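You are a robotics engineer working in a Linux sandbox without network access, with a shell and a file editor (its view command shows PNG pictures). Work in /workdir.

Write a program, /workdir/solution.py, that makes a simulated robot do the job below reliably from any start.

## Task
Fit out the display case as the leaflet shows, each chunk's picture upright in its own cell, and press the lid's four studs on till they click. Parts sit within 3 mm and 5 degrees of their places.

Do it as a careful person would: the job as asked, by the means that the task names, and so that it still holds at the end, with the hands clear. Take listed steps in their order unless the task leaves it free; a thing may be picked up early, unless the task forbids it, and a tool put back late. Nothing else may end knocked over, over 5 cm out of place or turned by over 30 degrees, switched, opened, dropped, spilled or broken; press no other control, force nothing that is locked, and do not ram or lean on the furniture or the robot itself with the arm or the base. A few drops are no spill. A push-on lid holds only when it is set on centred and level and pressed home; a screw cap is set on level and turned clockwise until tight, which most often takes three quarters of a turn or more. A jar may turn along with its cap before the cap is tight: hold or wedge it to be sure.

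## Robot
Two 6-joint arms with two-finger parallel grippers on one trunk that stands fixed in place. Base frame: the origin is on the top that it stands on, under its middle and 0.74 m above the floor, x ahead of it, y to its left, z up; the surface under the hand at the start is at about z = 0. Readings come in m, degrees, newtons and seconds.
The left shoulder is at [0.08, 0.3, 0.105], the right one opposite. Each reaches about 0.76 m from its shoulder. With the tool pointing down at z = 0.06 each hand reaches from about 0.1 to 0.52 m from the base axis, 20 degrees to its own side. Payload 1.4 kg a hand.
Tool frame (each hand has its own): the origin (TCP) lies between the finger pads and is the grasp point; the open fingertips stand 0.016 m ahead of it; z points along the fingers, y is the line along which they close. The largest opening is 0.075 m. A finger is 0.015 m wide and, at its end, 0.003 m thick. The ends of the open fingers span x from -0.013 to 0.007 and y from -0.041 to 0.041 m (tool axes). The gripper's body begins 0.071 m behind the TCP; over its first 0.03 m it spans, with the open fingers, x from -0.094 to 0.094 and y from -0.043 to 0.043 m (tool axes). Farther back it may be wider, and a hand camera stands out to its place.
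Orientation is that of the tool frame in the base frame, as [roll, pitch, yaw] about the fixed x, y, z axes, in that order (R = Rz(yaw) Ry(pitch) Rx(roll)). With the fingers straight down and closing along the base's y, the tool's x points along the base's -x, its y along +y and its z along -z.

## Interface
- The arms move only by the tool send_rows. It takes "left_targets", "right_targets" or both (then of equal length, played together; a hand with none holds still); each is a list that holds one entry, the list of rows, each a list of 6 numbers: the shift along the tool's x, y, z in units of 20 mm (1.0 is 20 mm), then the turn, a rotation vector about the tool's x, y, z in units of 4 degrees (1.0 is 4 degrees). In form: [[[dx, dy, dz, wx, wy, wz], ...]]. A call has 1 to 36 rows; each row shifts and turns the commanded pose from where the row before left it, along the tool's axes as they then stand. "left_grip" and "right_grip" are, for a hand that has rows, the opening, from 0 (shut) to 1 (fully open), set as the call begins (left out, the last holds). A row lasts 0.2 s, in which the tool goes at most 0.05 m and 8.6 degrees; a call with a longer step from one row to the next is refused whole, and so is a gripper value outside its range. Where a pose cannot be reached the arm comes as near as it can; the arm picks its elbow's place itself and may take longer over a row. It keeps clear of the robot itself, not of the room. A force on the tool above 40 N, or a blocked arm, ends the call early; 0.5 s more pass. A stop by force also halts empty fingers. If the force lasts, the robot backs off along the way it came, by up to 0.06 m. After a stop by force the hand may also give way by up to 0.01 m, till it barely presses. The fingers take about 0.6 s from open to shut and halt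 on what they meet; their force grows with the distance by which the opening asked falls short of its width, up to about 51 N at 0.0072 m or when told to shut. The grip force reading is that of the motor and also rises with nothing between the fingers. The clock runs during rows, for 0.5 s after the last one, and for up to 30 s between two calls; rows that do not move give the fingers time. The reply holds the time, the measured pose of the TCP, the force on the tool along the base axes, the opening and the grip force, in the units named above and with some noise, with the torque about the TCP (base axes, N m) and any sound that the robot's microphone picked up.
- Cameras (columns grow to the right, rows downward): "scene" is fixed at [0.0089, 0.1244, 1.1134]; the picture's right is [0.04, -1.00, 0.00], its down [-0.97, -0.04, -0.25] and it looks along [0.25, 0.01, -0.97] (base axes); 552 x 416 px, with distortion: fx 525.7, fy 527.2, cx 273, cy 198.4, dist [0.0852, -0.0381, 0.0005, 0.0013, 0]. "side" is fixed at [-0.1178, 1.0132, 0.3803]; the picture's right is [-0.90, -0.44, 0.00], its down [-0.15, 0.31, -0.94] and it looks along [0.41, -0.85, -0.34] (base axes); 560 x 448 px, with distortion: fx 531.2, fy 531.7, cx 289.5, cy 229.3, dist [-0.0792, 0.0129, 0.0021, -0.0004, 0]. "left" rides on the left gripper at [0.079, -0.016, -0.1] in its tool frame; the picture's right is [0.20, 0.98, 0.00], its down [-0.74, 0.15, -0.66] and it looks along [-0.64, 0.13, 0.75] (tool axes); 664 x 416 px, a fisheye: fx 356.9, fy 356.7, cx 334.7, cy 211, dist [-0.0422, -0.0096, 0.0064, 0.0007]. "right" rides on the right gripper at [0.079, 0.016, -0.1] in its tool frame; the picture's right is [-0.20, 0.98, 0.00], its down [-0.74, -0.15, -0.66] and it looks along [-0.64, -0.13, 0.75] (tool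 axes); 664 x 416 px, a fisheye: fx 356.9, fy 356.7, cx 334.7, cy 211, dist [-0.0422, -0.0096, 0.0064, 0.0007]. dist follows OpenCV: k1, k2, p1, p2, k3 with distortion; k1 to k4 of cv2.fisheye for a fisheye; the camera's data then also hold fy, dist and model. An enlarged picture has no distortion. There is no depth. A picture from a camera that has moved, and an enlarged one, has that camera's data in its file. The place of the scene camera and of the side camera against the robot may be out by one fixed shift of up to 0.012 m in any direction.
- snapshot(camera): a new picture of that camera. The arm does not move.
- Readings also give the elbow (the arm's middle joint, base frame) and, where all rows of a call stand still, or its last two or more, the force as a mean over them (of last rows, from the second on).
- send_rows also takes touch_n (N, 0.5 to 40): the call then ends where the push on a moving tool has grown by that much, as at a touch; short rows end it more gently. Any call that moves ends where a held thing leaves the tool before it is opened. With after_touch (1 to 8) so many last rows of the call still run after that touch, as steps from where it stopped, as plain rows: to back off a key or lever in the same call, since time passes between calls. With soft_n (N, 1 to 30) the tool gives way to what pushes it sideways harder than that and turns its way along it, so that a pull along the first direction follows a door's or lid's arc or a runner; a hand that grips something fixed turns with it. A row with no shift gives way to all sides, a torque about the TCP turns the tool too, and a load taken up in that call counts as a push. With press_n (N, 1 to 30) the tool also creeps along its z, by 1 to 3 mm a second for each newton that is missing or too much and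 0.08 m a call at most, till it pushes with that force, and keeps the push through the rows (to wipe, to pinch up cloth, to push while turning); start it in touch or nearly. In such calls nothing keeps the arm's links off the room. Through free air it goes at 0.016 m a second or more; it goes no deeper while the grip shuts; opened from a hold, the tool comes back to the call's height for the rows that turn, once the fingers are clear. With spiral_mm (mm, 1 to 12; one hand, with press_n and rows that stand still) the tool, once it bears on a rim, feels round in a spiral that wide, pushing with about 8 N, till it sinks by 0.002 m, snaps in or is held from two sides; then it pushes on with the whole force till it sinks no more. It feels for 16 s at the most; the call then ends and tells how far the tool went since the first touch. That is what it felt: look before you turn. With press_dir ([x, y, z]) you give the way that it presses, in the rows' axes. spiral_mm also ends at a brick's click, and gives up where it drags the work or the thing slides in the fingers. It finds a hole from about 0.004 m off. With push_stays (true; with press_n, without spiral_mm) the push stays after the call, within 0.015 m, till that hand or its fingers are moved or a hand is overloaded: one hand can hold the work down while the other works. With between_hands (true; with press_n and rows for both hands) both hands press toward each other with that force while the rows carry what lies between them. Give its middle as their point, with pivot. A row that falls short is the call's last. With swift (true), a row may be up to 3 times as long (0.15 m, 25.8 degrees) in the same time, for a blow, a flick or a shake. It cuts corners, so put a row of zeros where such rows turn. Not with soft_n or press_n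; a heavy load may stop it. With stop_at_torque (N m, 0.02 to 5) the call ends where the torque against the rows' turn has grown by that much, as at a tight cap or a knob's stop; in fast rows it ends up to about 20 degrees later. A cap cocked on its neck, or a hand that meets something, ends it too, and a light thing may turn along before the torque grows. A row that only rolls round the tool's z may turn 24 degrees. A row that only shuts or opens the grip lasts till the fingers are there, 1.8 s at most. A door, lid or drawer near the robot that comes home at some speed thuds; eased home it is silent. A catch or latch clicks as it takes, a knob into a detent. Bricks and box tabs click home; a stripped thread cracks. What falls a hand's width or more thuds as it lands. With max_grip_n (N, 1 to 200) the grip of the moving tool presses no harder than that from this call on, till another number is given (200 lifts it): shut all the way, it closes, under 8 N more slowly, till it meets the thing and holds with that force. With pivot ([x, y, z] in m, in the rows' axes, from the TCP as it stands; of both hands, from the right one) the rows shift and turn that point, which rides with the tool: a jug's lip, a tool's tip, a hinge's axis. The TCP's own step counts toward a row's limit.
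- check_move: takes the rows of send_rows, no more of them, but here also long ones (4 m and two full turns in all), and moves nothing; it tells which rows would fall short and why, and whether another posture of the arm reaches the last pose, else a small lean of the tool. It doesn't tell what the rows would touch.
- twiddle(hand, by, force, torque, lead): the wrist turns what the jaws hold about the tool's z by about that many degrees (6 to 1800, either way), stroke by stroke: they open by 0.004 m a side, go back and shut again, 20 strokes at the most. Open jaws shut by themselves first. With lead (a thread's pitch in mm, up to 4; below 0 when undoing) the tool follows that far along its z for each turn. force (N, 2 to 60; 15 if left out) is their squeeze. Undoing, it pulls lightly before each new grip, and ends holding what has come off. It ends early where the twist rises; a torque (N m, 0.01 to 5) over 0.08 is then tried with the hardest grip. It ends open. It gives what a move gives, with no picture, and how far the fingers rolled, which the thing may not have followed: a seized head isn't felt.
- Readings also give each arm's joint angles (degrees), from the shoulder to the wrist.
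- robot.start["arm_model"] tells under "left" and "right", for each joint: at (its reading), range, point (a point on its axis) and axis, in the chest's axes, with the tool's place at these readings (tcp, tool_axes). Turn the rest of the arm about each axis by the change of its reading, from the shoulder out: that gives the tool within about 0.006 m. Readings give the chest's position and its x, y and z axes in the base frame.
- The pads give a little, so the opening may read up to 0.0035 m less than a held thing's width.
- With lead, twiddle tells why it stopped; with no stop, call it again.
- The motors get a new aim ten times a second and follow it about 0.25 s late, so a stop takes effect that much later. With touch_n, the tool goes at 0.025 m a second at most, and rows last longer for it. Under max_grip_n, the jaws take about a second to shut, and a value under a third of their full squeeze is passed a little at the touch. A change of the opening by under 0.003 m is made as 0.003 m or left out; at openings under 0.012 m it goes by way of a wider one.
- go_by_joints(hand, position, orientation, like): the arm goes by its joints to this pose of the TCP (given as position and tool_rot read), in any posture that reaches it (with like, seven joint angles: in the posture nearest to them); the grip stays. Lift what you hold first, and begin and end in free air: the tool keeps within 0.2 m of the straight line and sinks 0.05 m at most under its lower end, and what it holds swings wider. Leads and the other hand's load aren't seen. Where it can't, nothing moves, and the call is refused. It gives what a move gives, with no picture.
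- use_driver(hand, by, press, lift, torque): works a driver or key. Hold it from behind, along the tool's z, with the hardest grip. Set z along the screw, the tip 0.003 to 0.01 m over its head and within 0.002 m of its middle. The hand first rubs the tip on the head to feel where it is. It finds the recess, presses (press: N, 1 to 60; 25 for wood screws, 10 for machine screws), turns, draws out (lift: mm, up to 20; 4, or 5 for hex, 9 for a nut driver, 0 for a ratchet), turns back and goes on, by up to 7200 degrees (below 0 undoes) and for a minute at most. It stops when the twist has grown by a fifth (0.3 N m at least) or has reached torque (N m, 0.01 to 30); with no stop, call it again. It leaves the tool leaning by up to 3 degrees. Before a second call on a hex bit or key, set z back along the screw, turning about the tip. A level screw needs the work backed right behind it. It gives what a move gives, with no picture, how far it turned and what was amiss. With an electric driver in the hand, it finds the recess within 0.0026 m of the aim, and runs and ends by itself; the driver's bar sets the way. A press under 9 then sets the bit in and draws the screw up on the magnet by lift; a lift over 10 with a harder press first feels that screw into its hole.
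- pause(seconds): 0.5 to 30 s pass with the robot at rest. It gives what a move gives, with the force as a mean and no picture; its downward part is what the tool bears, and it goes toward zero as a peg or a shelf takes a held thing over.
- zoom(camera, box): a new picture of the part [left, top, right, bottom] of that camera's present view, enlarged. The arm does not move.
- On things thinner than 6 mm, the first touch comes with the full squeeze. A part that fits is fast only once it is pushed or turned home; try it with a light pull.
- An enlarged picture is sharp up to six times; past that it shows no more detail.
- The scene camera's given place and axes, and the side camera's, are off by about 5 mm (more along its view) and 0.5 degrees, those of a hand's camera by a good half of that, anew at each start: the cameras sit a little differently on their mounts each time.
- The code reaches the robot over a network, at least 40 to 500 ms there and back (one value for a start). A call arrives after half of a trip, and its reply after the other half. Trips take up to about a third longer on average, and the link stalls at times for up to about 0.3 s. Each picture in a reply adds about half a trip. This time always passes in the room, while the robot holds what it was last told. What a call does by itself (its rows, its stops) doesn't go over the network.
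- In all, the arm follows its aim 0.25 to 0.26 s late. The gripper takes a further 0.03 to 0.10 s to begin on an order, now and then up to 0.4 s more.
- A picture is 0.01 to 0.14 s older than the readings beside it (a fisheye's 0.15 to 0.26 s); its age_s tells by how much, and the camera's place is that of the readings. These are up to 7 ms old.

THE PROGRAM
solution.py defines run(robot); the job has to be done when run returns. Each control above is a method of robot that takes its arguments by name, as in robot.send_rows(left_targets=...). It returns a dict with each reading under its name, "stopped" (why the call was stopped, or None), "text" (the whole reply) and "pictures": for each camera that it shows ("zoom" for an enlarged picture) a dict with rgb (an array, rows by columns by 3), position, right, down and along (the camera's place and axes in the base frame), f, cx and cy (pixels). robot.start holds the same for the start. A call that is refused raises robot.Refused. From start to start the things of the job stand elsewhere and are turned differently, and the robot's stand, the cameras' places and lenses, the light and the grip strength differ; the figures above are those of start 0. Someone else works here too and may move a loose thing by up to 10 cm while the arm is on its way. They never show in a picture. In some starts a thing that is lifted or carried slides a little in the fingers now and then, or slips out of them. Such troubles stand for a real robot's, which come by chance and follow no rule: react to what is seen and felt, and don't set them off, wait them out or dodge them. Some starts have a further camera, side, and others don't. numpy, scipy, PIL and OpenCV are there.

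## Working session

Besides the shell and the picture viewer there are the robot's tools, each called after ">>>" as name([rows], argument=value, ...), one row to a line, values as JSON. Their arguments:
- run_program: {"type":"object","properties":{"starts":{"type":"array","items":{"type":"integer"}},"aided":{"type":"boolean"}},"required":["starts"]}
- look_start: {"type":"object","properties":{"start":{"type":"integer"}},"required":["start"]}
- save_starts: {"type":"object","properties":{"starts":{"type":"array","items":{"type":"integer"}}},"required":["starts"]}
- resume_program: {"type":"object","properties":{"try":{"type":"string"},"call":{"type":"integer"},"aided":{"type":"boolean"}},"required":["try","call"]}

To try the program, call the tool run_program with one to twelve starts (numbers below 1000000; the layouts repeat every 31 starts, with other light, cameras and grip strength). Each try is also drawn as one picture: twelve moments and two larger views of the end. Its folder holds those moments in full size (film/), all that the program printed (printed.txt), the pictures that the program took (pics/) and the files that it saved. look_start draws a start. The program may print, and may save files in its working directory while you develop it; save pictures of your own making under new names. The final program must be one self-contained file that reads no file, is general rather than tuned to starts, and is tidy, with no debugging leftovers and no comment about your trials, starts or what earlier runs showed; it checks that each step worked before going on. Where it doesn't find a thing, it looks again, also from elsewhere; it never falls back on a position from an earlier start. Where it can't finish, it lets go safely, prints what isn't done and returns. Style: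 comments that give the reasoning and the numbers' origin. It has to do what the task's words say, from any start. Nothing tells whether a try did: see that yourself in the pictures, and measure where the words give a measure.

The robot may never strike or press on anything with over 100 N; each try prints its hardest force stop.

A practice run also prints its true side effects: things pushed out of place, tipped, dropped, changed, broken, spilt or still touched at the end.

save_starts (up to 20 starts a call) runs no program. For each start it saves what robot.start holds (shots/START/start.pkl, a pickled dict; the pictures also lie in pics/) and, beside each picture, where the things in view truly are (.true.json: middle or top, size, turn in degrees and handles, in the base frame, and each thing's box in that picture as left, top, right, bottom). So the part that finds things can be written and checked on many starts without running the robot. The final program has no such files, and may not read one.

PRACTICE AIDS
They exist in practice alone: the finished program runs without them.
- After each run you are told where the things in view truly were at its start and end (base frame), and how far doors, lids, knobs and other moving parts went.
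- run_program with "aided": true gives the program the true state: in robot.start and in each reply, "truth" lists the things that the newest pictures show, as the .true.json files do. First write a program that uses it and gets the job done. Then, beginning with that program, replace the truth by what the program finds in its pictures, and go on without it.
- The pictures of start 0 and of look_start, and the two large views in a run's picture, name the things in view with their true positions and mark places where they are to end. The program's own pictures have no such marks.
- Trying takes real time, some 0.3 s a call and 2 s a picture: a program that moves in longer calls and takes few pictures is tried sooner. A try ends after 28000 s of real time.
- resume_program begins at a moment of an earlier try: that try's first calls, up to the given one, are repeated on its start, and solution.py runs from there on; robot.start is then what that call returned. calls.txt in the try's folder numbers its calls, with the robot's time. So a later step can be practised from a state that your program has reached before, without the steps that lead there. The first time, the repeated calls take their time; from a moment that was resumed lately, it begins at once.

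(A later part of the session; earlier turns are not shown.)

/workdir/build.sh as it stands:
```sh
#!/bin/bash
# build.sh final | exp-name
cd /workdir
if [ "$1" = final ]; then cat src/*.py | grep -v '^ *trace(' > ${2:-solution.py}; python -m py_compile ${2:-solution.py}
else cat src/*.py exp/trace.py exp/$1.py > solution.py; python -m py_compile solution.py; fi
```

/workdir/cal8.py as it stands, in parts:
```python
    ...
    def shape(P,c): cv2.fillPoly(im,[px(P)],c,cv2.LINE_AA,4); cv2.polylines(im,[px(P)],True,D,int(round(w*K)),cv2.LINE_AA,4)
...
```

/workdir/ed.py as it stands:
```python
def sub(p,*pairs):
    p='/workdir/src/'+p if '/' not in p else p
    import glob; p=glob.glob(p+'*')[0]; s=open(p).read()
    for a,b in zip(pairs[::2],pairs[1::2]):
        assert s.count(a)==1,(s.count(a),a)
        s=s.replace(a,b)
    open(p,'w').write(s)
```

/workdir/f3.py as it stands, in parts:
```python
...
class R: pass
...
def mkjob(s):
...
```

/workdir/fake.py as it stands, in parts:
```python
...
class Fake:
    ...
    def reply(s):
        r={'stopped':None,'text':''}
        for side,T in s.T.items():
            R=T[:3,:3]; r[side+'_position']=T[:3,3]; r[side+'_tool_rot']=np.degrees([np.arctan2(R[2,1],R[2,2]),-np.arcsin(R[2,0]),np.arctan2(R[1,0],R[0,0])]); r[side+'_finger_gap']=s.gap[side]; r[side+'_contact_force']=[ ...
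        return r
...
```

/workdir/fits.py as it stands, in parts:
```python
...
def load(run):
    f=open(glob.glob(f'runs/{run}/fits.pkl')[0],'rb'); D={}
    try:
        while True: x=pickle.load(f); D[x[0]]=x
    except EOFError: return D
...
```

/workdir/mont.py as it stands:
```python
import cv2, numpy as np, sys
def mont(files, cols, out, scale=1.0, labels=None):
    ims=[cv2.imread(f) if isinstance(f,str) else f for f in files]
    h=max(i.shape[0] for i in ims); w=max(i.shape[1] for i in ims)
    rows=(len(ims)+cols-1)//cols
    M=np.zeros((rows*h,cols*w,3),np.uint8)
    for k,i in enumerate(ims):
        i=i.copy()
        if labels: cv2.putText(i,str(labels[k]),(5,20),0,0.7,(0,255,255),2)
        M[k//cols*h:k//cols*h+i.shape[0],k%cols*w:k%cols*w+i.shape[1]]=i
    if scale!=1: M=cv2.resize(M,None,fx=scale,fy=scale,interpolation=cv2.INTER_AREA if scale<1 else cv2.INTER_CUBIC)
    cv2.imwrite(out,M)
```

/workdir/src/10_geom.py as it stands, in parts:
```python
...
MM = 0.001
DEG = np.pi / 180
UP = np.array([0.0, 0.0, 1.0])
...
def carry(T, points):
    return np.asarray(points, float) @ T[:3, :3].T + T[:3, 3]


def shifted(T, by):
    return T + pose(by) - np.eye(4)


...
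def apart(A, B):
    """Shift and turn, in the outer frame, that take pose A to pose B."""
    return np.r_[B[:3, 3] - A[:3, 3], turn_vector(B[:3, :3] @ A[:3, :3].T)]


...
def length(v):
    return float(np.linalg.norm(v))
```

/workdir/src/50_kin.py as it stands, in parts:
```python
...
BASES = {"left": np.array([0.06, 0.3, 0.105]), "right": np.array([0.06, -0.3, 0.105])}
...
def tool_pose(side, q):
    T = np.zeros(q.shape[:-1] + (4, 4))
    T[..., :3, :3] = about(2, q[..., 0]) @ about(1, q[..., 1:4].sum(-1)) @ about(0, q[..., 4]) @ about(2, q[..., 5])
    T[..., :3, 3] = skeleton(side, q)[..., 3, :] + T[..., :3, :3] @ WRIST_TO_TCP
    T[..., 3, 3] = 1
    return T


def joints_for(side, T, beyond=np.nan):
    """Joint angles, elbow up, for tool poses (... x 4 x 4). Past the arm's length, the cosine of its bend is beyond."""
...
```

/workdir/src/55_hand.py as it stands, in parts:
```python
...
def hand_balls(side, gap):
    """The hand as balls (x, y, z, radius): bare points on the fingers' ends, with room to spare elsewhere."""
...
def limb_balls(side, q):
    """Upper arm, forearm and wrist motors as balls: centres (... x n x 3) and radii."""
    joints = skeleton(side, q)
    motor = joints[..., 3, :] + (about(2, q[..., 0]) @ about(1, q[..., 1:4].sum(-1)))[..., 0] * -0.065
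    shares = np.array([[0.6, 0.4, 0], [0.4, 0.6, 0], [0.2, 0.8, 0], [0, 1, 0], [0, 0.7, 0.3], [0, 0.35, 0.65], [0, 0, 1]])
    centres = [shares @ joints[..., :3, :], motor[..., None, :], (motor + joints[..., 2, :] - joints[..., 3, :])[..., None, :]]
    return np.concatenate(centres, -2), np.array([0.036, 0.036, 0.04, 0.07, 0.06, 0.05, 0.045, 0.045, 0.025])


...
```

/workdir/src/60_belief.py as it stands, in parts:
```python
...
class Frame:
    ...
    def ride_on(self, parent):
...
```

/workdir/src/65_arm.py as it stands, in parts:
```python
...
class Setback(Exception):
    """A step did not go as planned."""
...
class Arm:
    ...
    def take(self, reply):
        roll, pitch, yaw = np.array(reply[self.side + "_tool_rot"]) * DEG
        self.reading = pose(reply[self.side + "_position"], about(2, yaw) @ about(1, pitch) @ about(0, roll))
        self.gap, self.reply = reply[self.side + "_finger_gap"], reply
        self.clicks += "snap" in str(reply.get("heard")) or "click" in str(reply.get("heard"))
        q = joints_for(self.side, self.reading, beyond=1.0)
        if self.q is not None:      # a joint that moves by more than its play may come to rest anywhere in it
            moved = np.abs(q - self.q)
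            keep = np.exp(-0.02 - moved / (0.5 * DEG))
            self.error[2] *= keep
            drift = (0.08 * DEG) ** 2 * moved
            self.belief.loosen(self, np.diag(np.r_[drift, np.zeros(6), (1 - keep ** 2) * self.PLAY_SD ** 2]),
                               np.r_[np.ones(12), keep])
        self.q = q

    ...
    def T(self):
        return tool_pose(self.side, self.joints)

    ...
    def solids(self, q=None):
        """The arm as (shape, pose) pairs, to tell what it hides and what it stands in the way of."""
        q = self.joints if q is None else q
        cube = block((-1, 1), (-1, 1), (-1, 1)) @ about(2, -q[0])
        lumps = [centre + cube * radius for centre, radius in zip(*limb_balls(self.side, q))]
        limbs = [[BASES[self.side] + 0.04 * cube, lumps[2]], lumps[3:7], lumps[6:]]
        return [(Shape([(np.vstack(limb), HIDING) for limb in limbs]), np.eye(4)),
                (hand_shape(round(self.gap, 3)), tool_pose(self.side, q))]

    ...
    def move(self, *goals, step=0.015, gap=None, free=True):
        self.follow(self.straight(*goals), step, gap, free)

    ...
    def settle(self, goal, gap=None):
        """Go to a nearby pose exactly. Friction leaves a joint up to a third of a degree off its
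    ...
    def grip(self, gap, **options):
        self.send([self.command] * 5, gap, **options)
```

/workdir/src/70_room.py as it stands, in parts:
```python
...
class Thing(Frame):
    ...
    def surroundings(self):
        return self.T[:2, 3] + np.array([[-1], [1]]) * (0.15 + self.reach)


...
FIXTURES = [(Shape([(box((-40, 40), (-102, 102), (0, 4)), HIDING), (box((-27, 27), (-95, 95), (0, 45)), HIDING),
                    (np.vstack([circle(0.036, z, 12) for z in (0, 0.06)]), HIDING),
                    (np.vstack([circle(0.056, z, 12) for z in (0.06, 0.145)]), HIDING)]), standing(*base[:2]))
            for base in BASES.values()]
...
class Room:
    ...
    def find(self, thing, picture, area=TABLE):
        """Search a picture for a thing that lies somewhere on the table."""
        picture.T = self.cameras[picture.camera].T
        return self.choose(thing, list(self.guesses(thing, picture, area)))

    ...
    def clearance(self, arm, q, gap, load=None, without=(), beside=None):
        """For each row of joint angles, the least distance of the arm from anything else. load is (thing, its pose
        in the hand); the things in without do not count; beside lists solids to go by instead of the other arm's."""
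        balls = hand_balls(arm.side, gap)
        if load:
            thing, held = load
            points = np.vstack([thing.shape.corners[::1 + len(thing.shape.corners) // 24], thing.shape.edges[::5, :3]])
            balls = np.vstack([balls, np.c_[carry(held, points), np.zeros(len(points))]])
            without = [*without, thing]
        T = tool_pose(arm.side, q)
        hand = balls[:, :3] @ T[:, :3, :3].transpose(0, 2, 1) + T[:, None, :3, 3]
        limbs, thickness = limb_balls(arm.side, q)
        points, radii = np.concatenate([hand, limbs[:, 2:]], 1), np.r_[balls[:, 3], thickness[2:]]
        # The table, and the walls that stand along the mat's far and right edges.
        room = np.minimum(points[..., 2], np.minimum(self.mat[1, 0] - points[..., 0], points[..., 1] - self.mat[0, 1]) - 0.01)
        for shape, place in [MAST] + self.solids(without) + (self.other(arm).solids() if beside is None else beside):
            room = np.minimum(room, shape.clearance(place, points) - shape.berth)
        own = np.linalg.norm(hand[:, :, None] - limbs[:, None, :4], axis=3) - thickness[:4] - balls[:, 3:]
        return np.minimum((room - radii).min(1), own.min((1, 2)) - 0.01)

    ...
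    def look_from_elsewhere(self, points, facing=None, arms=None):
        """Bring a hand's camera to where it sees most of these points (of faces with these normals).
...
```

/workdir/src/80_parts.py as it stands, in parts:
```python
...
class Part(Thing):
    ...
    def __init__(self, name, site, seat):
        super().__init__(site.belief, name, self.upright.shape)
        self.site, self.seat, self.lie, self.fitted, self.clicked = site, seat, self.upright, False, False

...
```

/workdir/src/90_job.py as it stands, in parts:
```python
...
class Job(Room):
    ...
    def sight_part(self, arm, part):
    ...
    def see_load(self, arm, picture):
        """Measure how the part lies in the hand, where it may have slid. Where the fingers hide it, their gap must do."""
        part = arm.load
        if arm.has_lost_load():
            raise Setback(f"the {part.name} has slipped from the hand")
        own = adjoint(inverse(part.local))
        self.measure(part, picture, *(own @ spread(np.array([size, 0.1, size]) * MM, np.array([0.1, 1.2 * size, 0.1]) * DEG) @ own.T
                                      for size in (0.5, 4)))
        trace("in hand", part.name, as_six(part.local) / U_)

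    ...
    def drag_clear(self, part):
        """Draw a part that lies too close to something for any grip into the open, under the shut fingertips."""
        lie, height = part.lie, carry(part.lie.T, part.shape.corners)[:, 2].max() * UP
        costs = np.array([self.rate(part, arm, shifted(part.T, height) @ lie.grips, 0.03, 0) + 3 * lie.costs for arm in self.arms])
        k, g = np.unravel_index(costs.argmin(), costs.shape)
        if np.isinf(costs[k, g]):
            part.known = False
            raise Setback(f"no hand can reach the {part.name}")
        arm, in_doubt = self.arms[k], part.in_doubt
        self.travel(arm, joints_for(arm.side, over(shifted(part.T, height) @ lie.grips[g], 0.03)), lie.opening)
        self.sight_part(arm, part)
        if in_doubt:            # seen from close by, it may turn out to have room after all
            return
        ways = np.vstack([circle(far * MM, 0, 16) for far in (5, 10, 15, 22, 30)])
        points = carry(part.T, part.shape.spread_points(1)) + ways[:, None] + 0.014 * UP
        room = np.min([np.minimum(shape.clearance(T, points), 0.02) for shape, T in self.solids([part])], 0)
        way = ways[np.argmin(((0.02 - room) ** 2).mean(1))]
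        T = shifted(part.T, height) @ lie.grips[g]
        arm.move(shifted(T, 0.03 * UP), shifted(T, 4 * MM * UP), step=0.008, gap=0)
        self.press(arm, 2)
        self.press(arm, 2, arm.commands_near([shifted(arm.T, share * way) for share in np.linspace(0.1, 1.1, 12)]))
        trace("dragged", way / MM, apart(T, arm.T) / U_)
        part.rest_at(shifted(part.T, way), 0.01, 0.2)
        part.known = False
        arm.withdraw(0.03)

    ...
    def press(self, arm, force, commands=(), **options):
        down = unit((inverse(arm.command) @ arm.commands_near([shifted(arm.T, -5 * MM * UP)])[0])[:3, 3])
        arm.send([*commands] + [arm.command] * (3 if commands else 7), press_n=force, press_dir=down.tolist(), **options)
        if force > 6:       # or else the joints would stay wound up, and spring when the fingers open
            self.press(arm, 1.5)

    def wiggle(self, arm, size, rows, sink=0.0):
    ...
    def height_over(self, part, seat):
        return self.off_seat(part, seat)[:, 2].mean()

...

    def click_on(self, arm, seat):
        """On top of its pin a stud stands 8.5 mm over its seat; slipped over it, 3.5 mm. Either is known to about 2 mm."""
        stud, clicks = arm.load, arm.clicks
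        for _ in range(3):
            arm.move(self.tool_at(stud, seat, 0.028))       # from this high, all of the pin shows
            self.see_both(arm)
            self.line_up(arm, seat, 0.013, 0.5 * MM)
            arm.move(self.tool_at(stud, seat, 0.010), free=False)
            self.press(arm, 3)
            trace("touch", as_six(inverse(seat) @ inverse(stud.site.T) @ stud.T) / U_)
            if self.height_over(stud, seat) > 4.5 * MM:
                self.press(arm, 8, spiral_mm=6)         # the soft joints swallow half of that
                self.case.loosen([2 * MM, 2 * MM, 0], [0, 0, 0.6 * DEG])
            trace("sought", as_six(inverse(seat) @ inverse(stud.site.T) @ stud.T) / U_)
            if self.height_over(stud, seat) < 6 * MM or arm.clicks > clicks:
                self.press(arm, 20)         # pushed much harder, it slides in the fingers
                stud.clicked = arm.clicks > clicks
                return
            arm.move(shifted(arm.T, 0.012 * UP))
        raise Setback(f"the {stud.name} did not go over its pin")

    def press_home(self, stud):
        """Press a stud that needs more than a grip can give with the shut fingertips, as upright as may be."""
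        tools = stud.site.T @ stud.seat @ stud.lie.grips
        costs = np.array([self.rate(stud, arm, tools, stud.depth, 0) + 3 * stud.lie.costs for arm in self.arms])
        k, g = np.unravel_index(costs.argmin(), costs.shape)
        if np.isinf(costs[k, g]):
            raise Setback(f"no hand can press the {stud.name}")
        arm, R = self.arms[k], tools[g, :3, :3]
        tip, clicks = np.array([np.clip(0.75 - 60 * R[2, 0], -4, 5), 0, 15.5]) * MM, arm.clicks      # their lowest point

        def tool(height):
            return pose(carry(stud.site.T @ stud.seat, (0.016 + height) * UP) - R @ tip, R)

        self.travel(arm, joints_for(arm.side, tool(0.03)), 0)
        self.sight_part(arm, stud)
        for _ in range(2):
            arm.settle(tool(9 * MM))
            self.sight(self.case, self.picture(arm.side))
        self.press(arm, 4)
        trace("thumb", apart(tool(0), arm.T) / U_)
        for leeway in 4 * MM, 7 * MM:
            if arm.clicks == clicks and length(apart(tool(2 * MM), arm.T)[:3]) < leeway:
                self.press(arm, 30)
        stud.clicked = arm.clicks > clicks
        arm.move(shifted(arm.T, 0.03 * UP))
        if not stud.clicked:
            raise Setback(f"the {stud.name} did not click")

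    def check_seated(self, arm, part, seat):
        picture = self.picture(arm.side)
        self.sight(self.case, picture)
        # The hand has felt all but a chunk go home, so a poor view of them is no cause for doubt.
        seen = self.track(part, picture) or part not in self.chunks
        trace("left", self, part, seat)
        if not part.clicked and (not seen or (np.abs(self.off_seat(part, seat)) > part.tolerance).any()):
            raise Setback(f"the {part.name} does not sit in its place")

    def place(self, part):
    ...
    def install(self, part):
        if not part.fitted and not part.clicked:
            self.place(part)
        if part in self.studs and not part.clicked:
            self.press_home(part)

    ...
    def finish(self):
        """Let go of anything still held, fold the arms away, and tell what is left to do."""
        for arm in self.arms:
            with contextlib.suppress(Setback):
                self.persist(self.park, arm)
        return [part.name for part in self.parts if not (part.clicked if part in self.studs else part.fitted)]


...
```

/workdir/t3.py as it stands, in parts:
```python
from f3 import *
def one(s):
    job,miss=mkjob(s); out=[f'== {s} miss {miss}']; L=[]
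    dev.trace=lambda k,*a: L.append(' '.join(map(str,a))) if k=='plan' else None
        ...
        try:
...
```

```bash
cd /workdir && cat st.py dev.py; cat > t6.py <<'E'
from f3 import *
np.set_printoptions(precision=1,suppress=True,linewidth=200)
job,miss=mkjob(6)
D=pickle.load(open('runs/032_start6/state4.pkl','rb'))
arm=job.arms[0]; s=D['S'][0]; arm.q=s['q']; arm.error=s['error']; arm.gap=s['gap']
print(arm.q/DEG, arm.joints/DEG, arm.T[:3,3]/MM)
for dz in 0,-5,-11:
    q=joints_for('left',shifted(arm.T,dz*MM*UP))[None]
    balls=hand_balls('left',arm.gap); T=tool_pose('left',q)[0]; P=carry(T,balls[:,:3])
    r=FIXTURES[0][0].clearance(FIXTURES[0][1],P)-balls[:,3]
    limbs,th=limb_balls('left',q[0])
    own=np.linalg.norm(P[:,None]-limbs[None,:4],axis=2)-th[:4]-balls[:,3:]
    print(dz,'fixture',r[:15]/MM,'fingers',r[15:].min()/MM,'own',own.min(1)[:15]/MM,'camera at',(P[0]-BASES['left']*[1,1,0])/MM)
E
OMP_NUM_THREADS=1 python t6.py
```

```text
# restore(run, n) -> job at setback n
from dev import *
import dev
class R: Refused=KeyError
def restore(run,n):
    d=pickle.load(open(f'runs/{run}/state{n}.pkl','rb')); r=R(); r.start=pickle.load(open(f'runs/{run}/over.pkl','rb'))['start']
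    job=Job(r); M=job.belief.members
    for m,s in zip(M,d['S']):
        for k,v in s.items(): setattr(m,k,(None if v is None else job.belief if v==-1 else M[v]) if k in('parent','load') else v)
        if 'lie_name' in s: m.lie=getattr(m,s['lie_name']); m.shape=m.lie.shape
    job.belief.cov,job.mat,job.truth=d['cov'],d['mat'],d['truth']; job.regroup(); job.front_known=True
    return job
import glob,pickle,sys,json,time
import numpy as np
np.set_printoptions(precision=4, suppress=True, linewidth=200)
def trace(*a): pass
for _f in sorted(glob.glob('/workdir/src/*.py')): exec(compile(open(_f).read(),_f,'exec'))
from mont import mont
U=U_=np.r_[[MM]*3,[DEG]*3]
def draw(pic,shape,T,others=(),z=2,im=None,col=None):
    if im is None: im=cv2.resize((255*(pic.rgb[...,::-1]/255)**0.75).astype('uint8'),None,fx=z,fy=z,interpolation=cv2.INTER_CUBIC)
    if isinstance(shape,Chunk): X=np.vstack([circle(.0135,.019,40),line((-.007,-.0106,.019),(.007,-.0106,.019),MM)[:,:3]]); st=np.ones((len(X),1))
    else: X,n,st=shape.outline(pic,T,others)
    for uv,s in zip(pic.project(carry(T,X)),st):
        cv2.circle(im,tuple(np.int32(((uv+.5)*z-.5)*16)),12,col or ((0,255,255) if s.any() else (255,255,0)),-1,cv2.LINE_AA,4)
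    return im
[133.7   8.5 132.7  69.1   0.1  -6.6] [134.8   8.2 132.9  69.9   1.   -0.8] [ -5.7 371.   30.6]
0 fixture [ 7.5 45.4 78.  53.8 60.7 83.6 39.9 53.9 60.9 21.3 44.2 58.4 42.2 53.5 64.7] fingers 10.60660314025326 own [  9.   42.9  77.9 173.8 171.  172.8 138.5 135.1 137.3 103.9  99.9 102.5 117.7 118.2 123.4] camera at [-43.5  70.5 168.8]
-5 fixture [ 7.5 45.4 78.  53.8 60.7 83.6 34.9 53.9 60.9 21.3 44.2 54.1 42.2 53.5 64.7] fingers 10.04612108979707 own [ 11.2  44.4  79.2 176.2 173.4 175.2 141.  137.7 139.9 106.7 102.7 105.3 119.4 119.1 123.5] camera at [-43.5  70.5 163.8]
-11 fixture [ 7.5 45.4 73.5 53.8 60.7 83.6 31.  53.9 60.9 21.3 44.2 54.1 42.2 53.5 64.7] fingers 6.014613434762231 own [ 14.2  46.4  80.8 179.  176.3 178.1 144.1 140.9 143.  110.1 106.2 108.8 121.4 120.2 123.7] camera at [-43.5  70.5 157.8]
```

```bash
cd /workdir && cp -r src src_bak32 && grep -n "limb_balls\|lumps\[\|limbs\[\|thickness\[" src/*.py | cut -c1-220 && cat > /tmp/p1.py <<'E'
from ed import sub
sub('55',
"""    shares = np.array([[0.6, 0.4, 0], [0.4, 0.6, 0], [0.2, 0.8, 0], [0, 1, 0], [0, 0.7, 0.3], [0, 0.35, 0.65], [0, 0, 1]])
""",
"""    shares = np.array([(1 - far, far, 0) for far in (0.2, 0.4, 0.6, 0.8, 1)] + [(0, 1 - far, far) for far in (0.3, 0.65, 1)])
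""",
"np.array([0.036, 0.036, 0.04, 0.07,","np.array([0.034, 0.036, 0.036, 0.04, 0.07,")
sub('65',
"limbs = [[BASES[self.side] + 0.04 * cube, lumps[2]], lumps[3:7], lumps[6:]]",
"limbs = [[BASES[self.side] + 0.04 * cube, lumps[3]], lumps[4:8], lumps[7:]]",
"""        self.clicks += "snap" in str(reply.get("heard")) or "click" in str(reply.get("heard"))
""",
"""        heard = str(reply.get("heard"))
        self.clicks += heard.count("snap") + heard.count("click") - heard.count("pop")      # a stud pops as it comes off
""")
sub('70',
"points, radii = np.concatenate([hand, limbs[:, 2:]], 1), np.r_[balls[:, 3], thickness[2:]]",
"points, radii = np.concatenate([hand, limbs[:, 3:]], 1), np.r_[balls[:, 3], thickness[3:]]",
"limbs[:, None, :4], axis=3) - thickness[:4]","limbs[:, None, :5], axis=3) - thickness[:5]")
sub('80',
"        self.site, self.seat, self.lie, self.fitted, self.clicked = site, seat, self.upright, False, False",
"        self.site, self.seat, self.lie, self.fitted = site, seat, self.upright, False")
sub('90',
"""        if force > 6:       # or else the joints would stay wound up, and spring when the fingers open
            self.press(arm, 1.5)
""",
"""        if force > 4:       # the joints stay wound up; eased off at once, they would overshoot and pull
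            self.press(arm, force / 2.8)
""",
"""        part = arm.load
        arm.grip(arm.gap + 6 * MM if part in self.dividers + self.chunks else part.lie.opening)
        arm.load = None
        part.ride_on(part.site)
""",
"""        part = arm.load
        part.ride_on(part.site)         # before the hand comes free and springs aside
        arm.load = None
        arm.grip(arm.gap + 6 * MM if part in self.dividers + self.chunks else part.lie.opening)
""",
"""        stud, clicks = arm.load, arm.clicks
        for _ in range(3):""",
"""        stud = arm.load
        for _ in range(3):""",
"""            if self.height_over(stud, seat) < 6 * MM or arm.clicks > clicks:
                self.press(arm, 20)         # pushed much harder, it slides in the fingers
                stud.clicked = arm.clicks > clicks
                return
""",
"""            if self.height_over(stud, seat) < 6 * MM or self.has_clicked(stud):
                return self.press(arm, 20)          # pushed much harder, it slides in the fingers
""",
"""    def click_on(self, arm, seat):""",
"""    def has_clicked(self, part):
        \"\"\"The studs go on in their order, so the clicks heard so far tell which are home.\"\"\"
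        return part in self.studs[:max(sum(arm.clicks for arm in self.arms), 0)]

    def click_on(self, arm, seat):""",
"""        tip, clicks = np.array([np.clip(0.75 - 60 * R[2, 0], -4, 5), 0, 15.5]) * MM, arm.clicks      # their lowest point
""",
"""        tip = np.array([np.clip(0.75 - 60 * R[2, 0], -4, 5), 0, 15.5]) * MM       # their lowest point
""",
"""        self.sight_part(arm, stud)
        for _ in range(2):
            arm.settle(tool(9 * MM))
""",
"""        self.sight_part(arm, stud)
        if length(apart(stud.site.T, stud.T)[:2]) > 8 * MM or stud.lie is not stud.upright:
            stud.fitted = False
            raise Setback(f"the {stud.name} is not on its pin")
        for _ in range(2):
            arm.settle(tool(9 * MM))
""",
"""            if arm.clicks == clicks and length(apart(tool(2 * MM), arm.T)[:3]) < leeway:
                self.press(arm, 30)
        stud.clicked = arm.clicks > clicks
        arm.move(shifted(arm.T, 0.03 * UP))
        if not stud.clicked:
""",
"""            if not self.has_clicked(stud) and length(apart(tool(2 * MM), arm.T)[:3]) < leeway:
                self.press(arm, 30)
        arm.move(shifted(arm.T, 0.03 * UP))
        if not self.has_clicked(stud):
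""",
"        if not part.clicked and (not seen or","        if not self.has_clicked(part) and (not seen or",
"""        if not part.fitted and not part.clicked:
            self.place(part)
        if part in self.studs and not part.clicked:
""",
"""        if not part.fitted and not self.has_clicked(part):
            self.place(part)
        if part in self.studs and not self.has_clicked(part):
""",
"if not (part.clicked if part in self.studs else part.fitted)]","if not (self.has_clicked(part) if part in self.studs else part.fitted)]",
"""        if np.isinf(costs[k, g]):
            part.known = False
            raise Setback(f"no hand can reach the {part.name}")
""",
"""        if np.isinf(costs[k, g]):       # half hidden and from afar, it may have seemed to lie where it does not
            picture, _ = self.look_from_elsewhere(carry(part.T, part.shape.corners))
            part.known = picture is not None and self.find(part, picture, part.surroundings())
            raise Setback(f"no hand can reach the {part.name}")
""")
E
PYTHONPATH=. python /tmp/p1.py && grep -n "clicked" src/*.py exp/*.py | grep -v has_clicked; export OMP_NUM_THREADS=1; time python t3.py $(seq 0 30) 2>&1 | cut -c1-170
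```

```text
src/55_hand.py:42:def limb_balls(side, q):
src/65_arm.py:113:        lumps = [centre + cube * radius for centre, radius in zip(*limb_balls(self.side, q))]
src/65_arm.py:114:        limbs = [[BASES[self.side] + 0.04 * cube, lumps[2]], lumps[3:7], lumps[6:]]
src/70_room.py:297:        limbs, thickness = limb_balls(arm.side, q)
src/70_room.py:298:        points, radii = np.concatenate([hand, limbs[:, 2:]], 1), np.r_[balls[:, 3], thickness[2:]]
src/70_room.py:303:        own = np.linalg.norm(hand[:, :, None] - limbs[:, None, :4], axis=3) - thickness[:4] - balls[:, 3:]
src/90_job.py:707:    print("Not fitted: " + ", ".join(undone) if undone else "The display case is fitted out and its studs have clicked.")
== 0 miss []
== 1 miss []
== 2 miss ['stud 2', 'stud 3', 'stud 4']
  long divider at [0.336 0.152 0.004] taking 0.00 direct 3.39 left tilt 0 [0.15 0.  ]
== 3 miss []
== 4 miss ['red chunk', 'yellow chunk', 'blue chunk', 'pink chunk', 'green chunk', 'black chunk', 'orange chunk', 'purple chunk', 'lid']
== 5 miss ['red chunk']
== 6 miss []
== 7 miss []
== 8 miss []
  lid at [ 0.498 -0.202 -0.   ] taking 0.15 direct 3.83 right tilt 5 [ 0.255 -0.105]
== 9 miss []
  lid at [ 0.545 -0.134 -0.   ] taking 0.89 direct 4.96 right tilt 20 [ 0.255 -0.105]
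== 10 miss []
== 11 miss []
== 12 miss []
  short divider 3 at [0.119 0.403 0.005] taking 1.29 direct inf left tilt 20 [0.185 0.525]
== 13 miss []
  lid at [ 0.468 -0.133 -0.   ] taking 0.06 direct 3.85 right tilt 5 [ 0.255 -0.07 ]
== 14 miss ['stud 4']
== 15 miss []
  lid at [ 0.528 -0.125 -0.   ] taking 0.83 direct 4.98 right tilt 20 [ 0.255 -0.07 ]
== 16 miss []
== 17 miss []
  long divider at [0.303 0.208 0.004] taking 0.00 direct 2.79 left tilt 0 [0.22 0.07]
== 18 miss []
  stud 3 at [ 0.636  0.511 -0.   ] taking 5.96 direct 5.96 left tilt 54 None
== 19 miss ['rack', 'red chunk', 'yellow chunk', 'blue chunk', 'pink chunk', 'green chunk', 'black chunk', 'orange chunk']
  NONE long divider [0. 0.]
  NONE short divider 1 [ 0.    -0.032]
  NONE short divider 2 [ 0.    -0.064]
== 20 miss []
== 21 miss []
  lid at [ 0.526 -0.176 -0.   ] taking 0.52 direct 4.96 right tilt 15 [ 0.255 -0.07 ]
== 22 miss []
== 23 miss ['stud 4']
  lid at [ 0.531 -0.149 -0.   ] taking 0.83 direct 3.85 right tilt 20 [ 0.255 -0.105]
== 24 miss ['black chunk', 'orange chunk']
== 25 miss []
  lid at [ 0.458 -0.13  -0.   ] taking 0.11 direct 3.80 right tilt 5 [ 0.255 -0.105]
  stud 4 at [ 0.625  0.591 -0.   ] taking 4.18 direct 6.28 left tilt 45 None
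== 26 miss []
== 27 miss []
== 28 miss []
== 29 miss ['stud 4']
  lid at [ 0.554 -0.085 -0.   ] taking 1.30 direct 5.55 right tilt 25 [ 0.255 -0.07 ]
== 30 miss []
real	6m49.170s
user	13m9.880s
sys	0m2.462s
```

```bash
cd /workdir && ./build.sh e5
```

```text
(no output)
```

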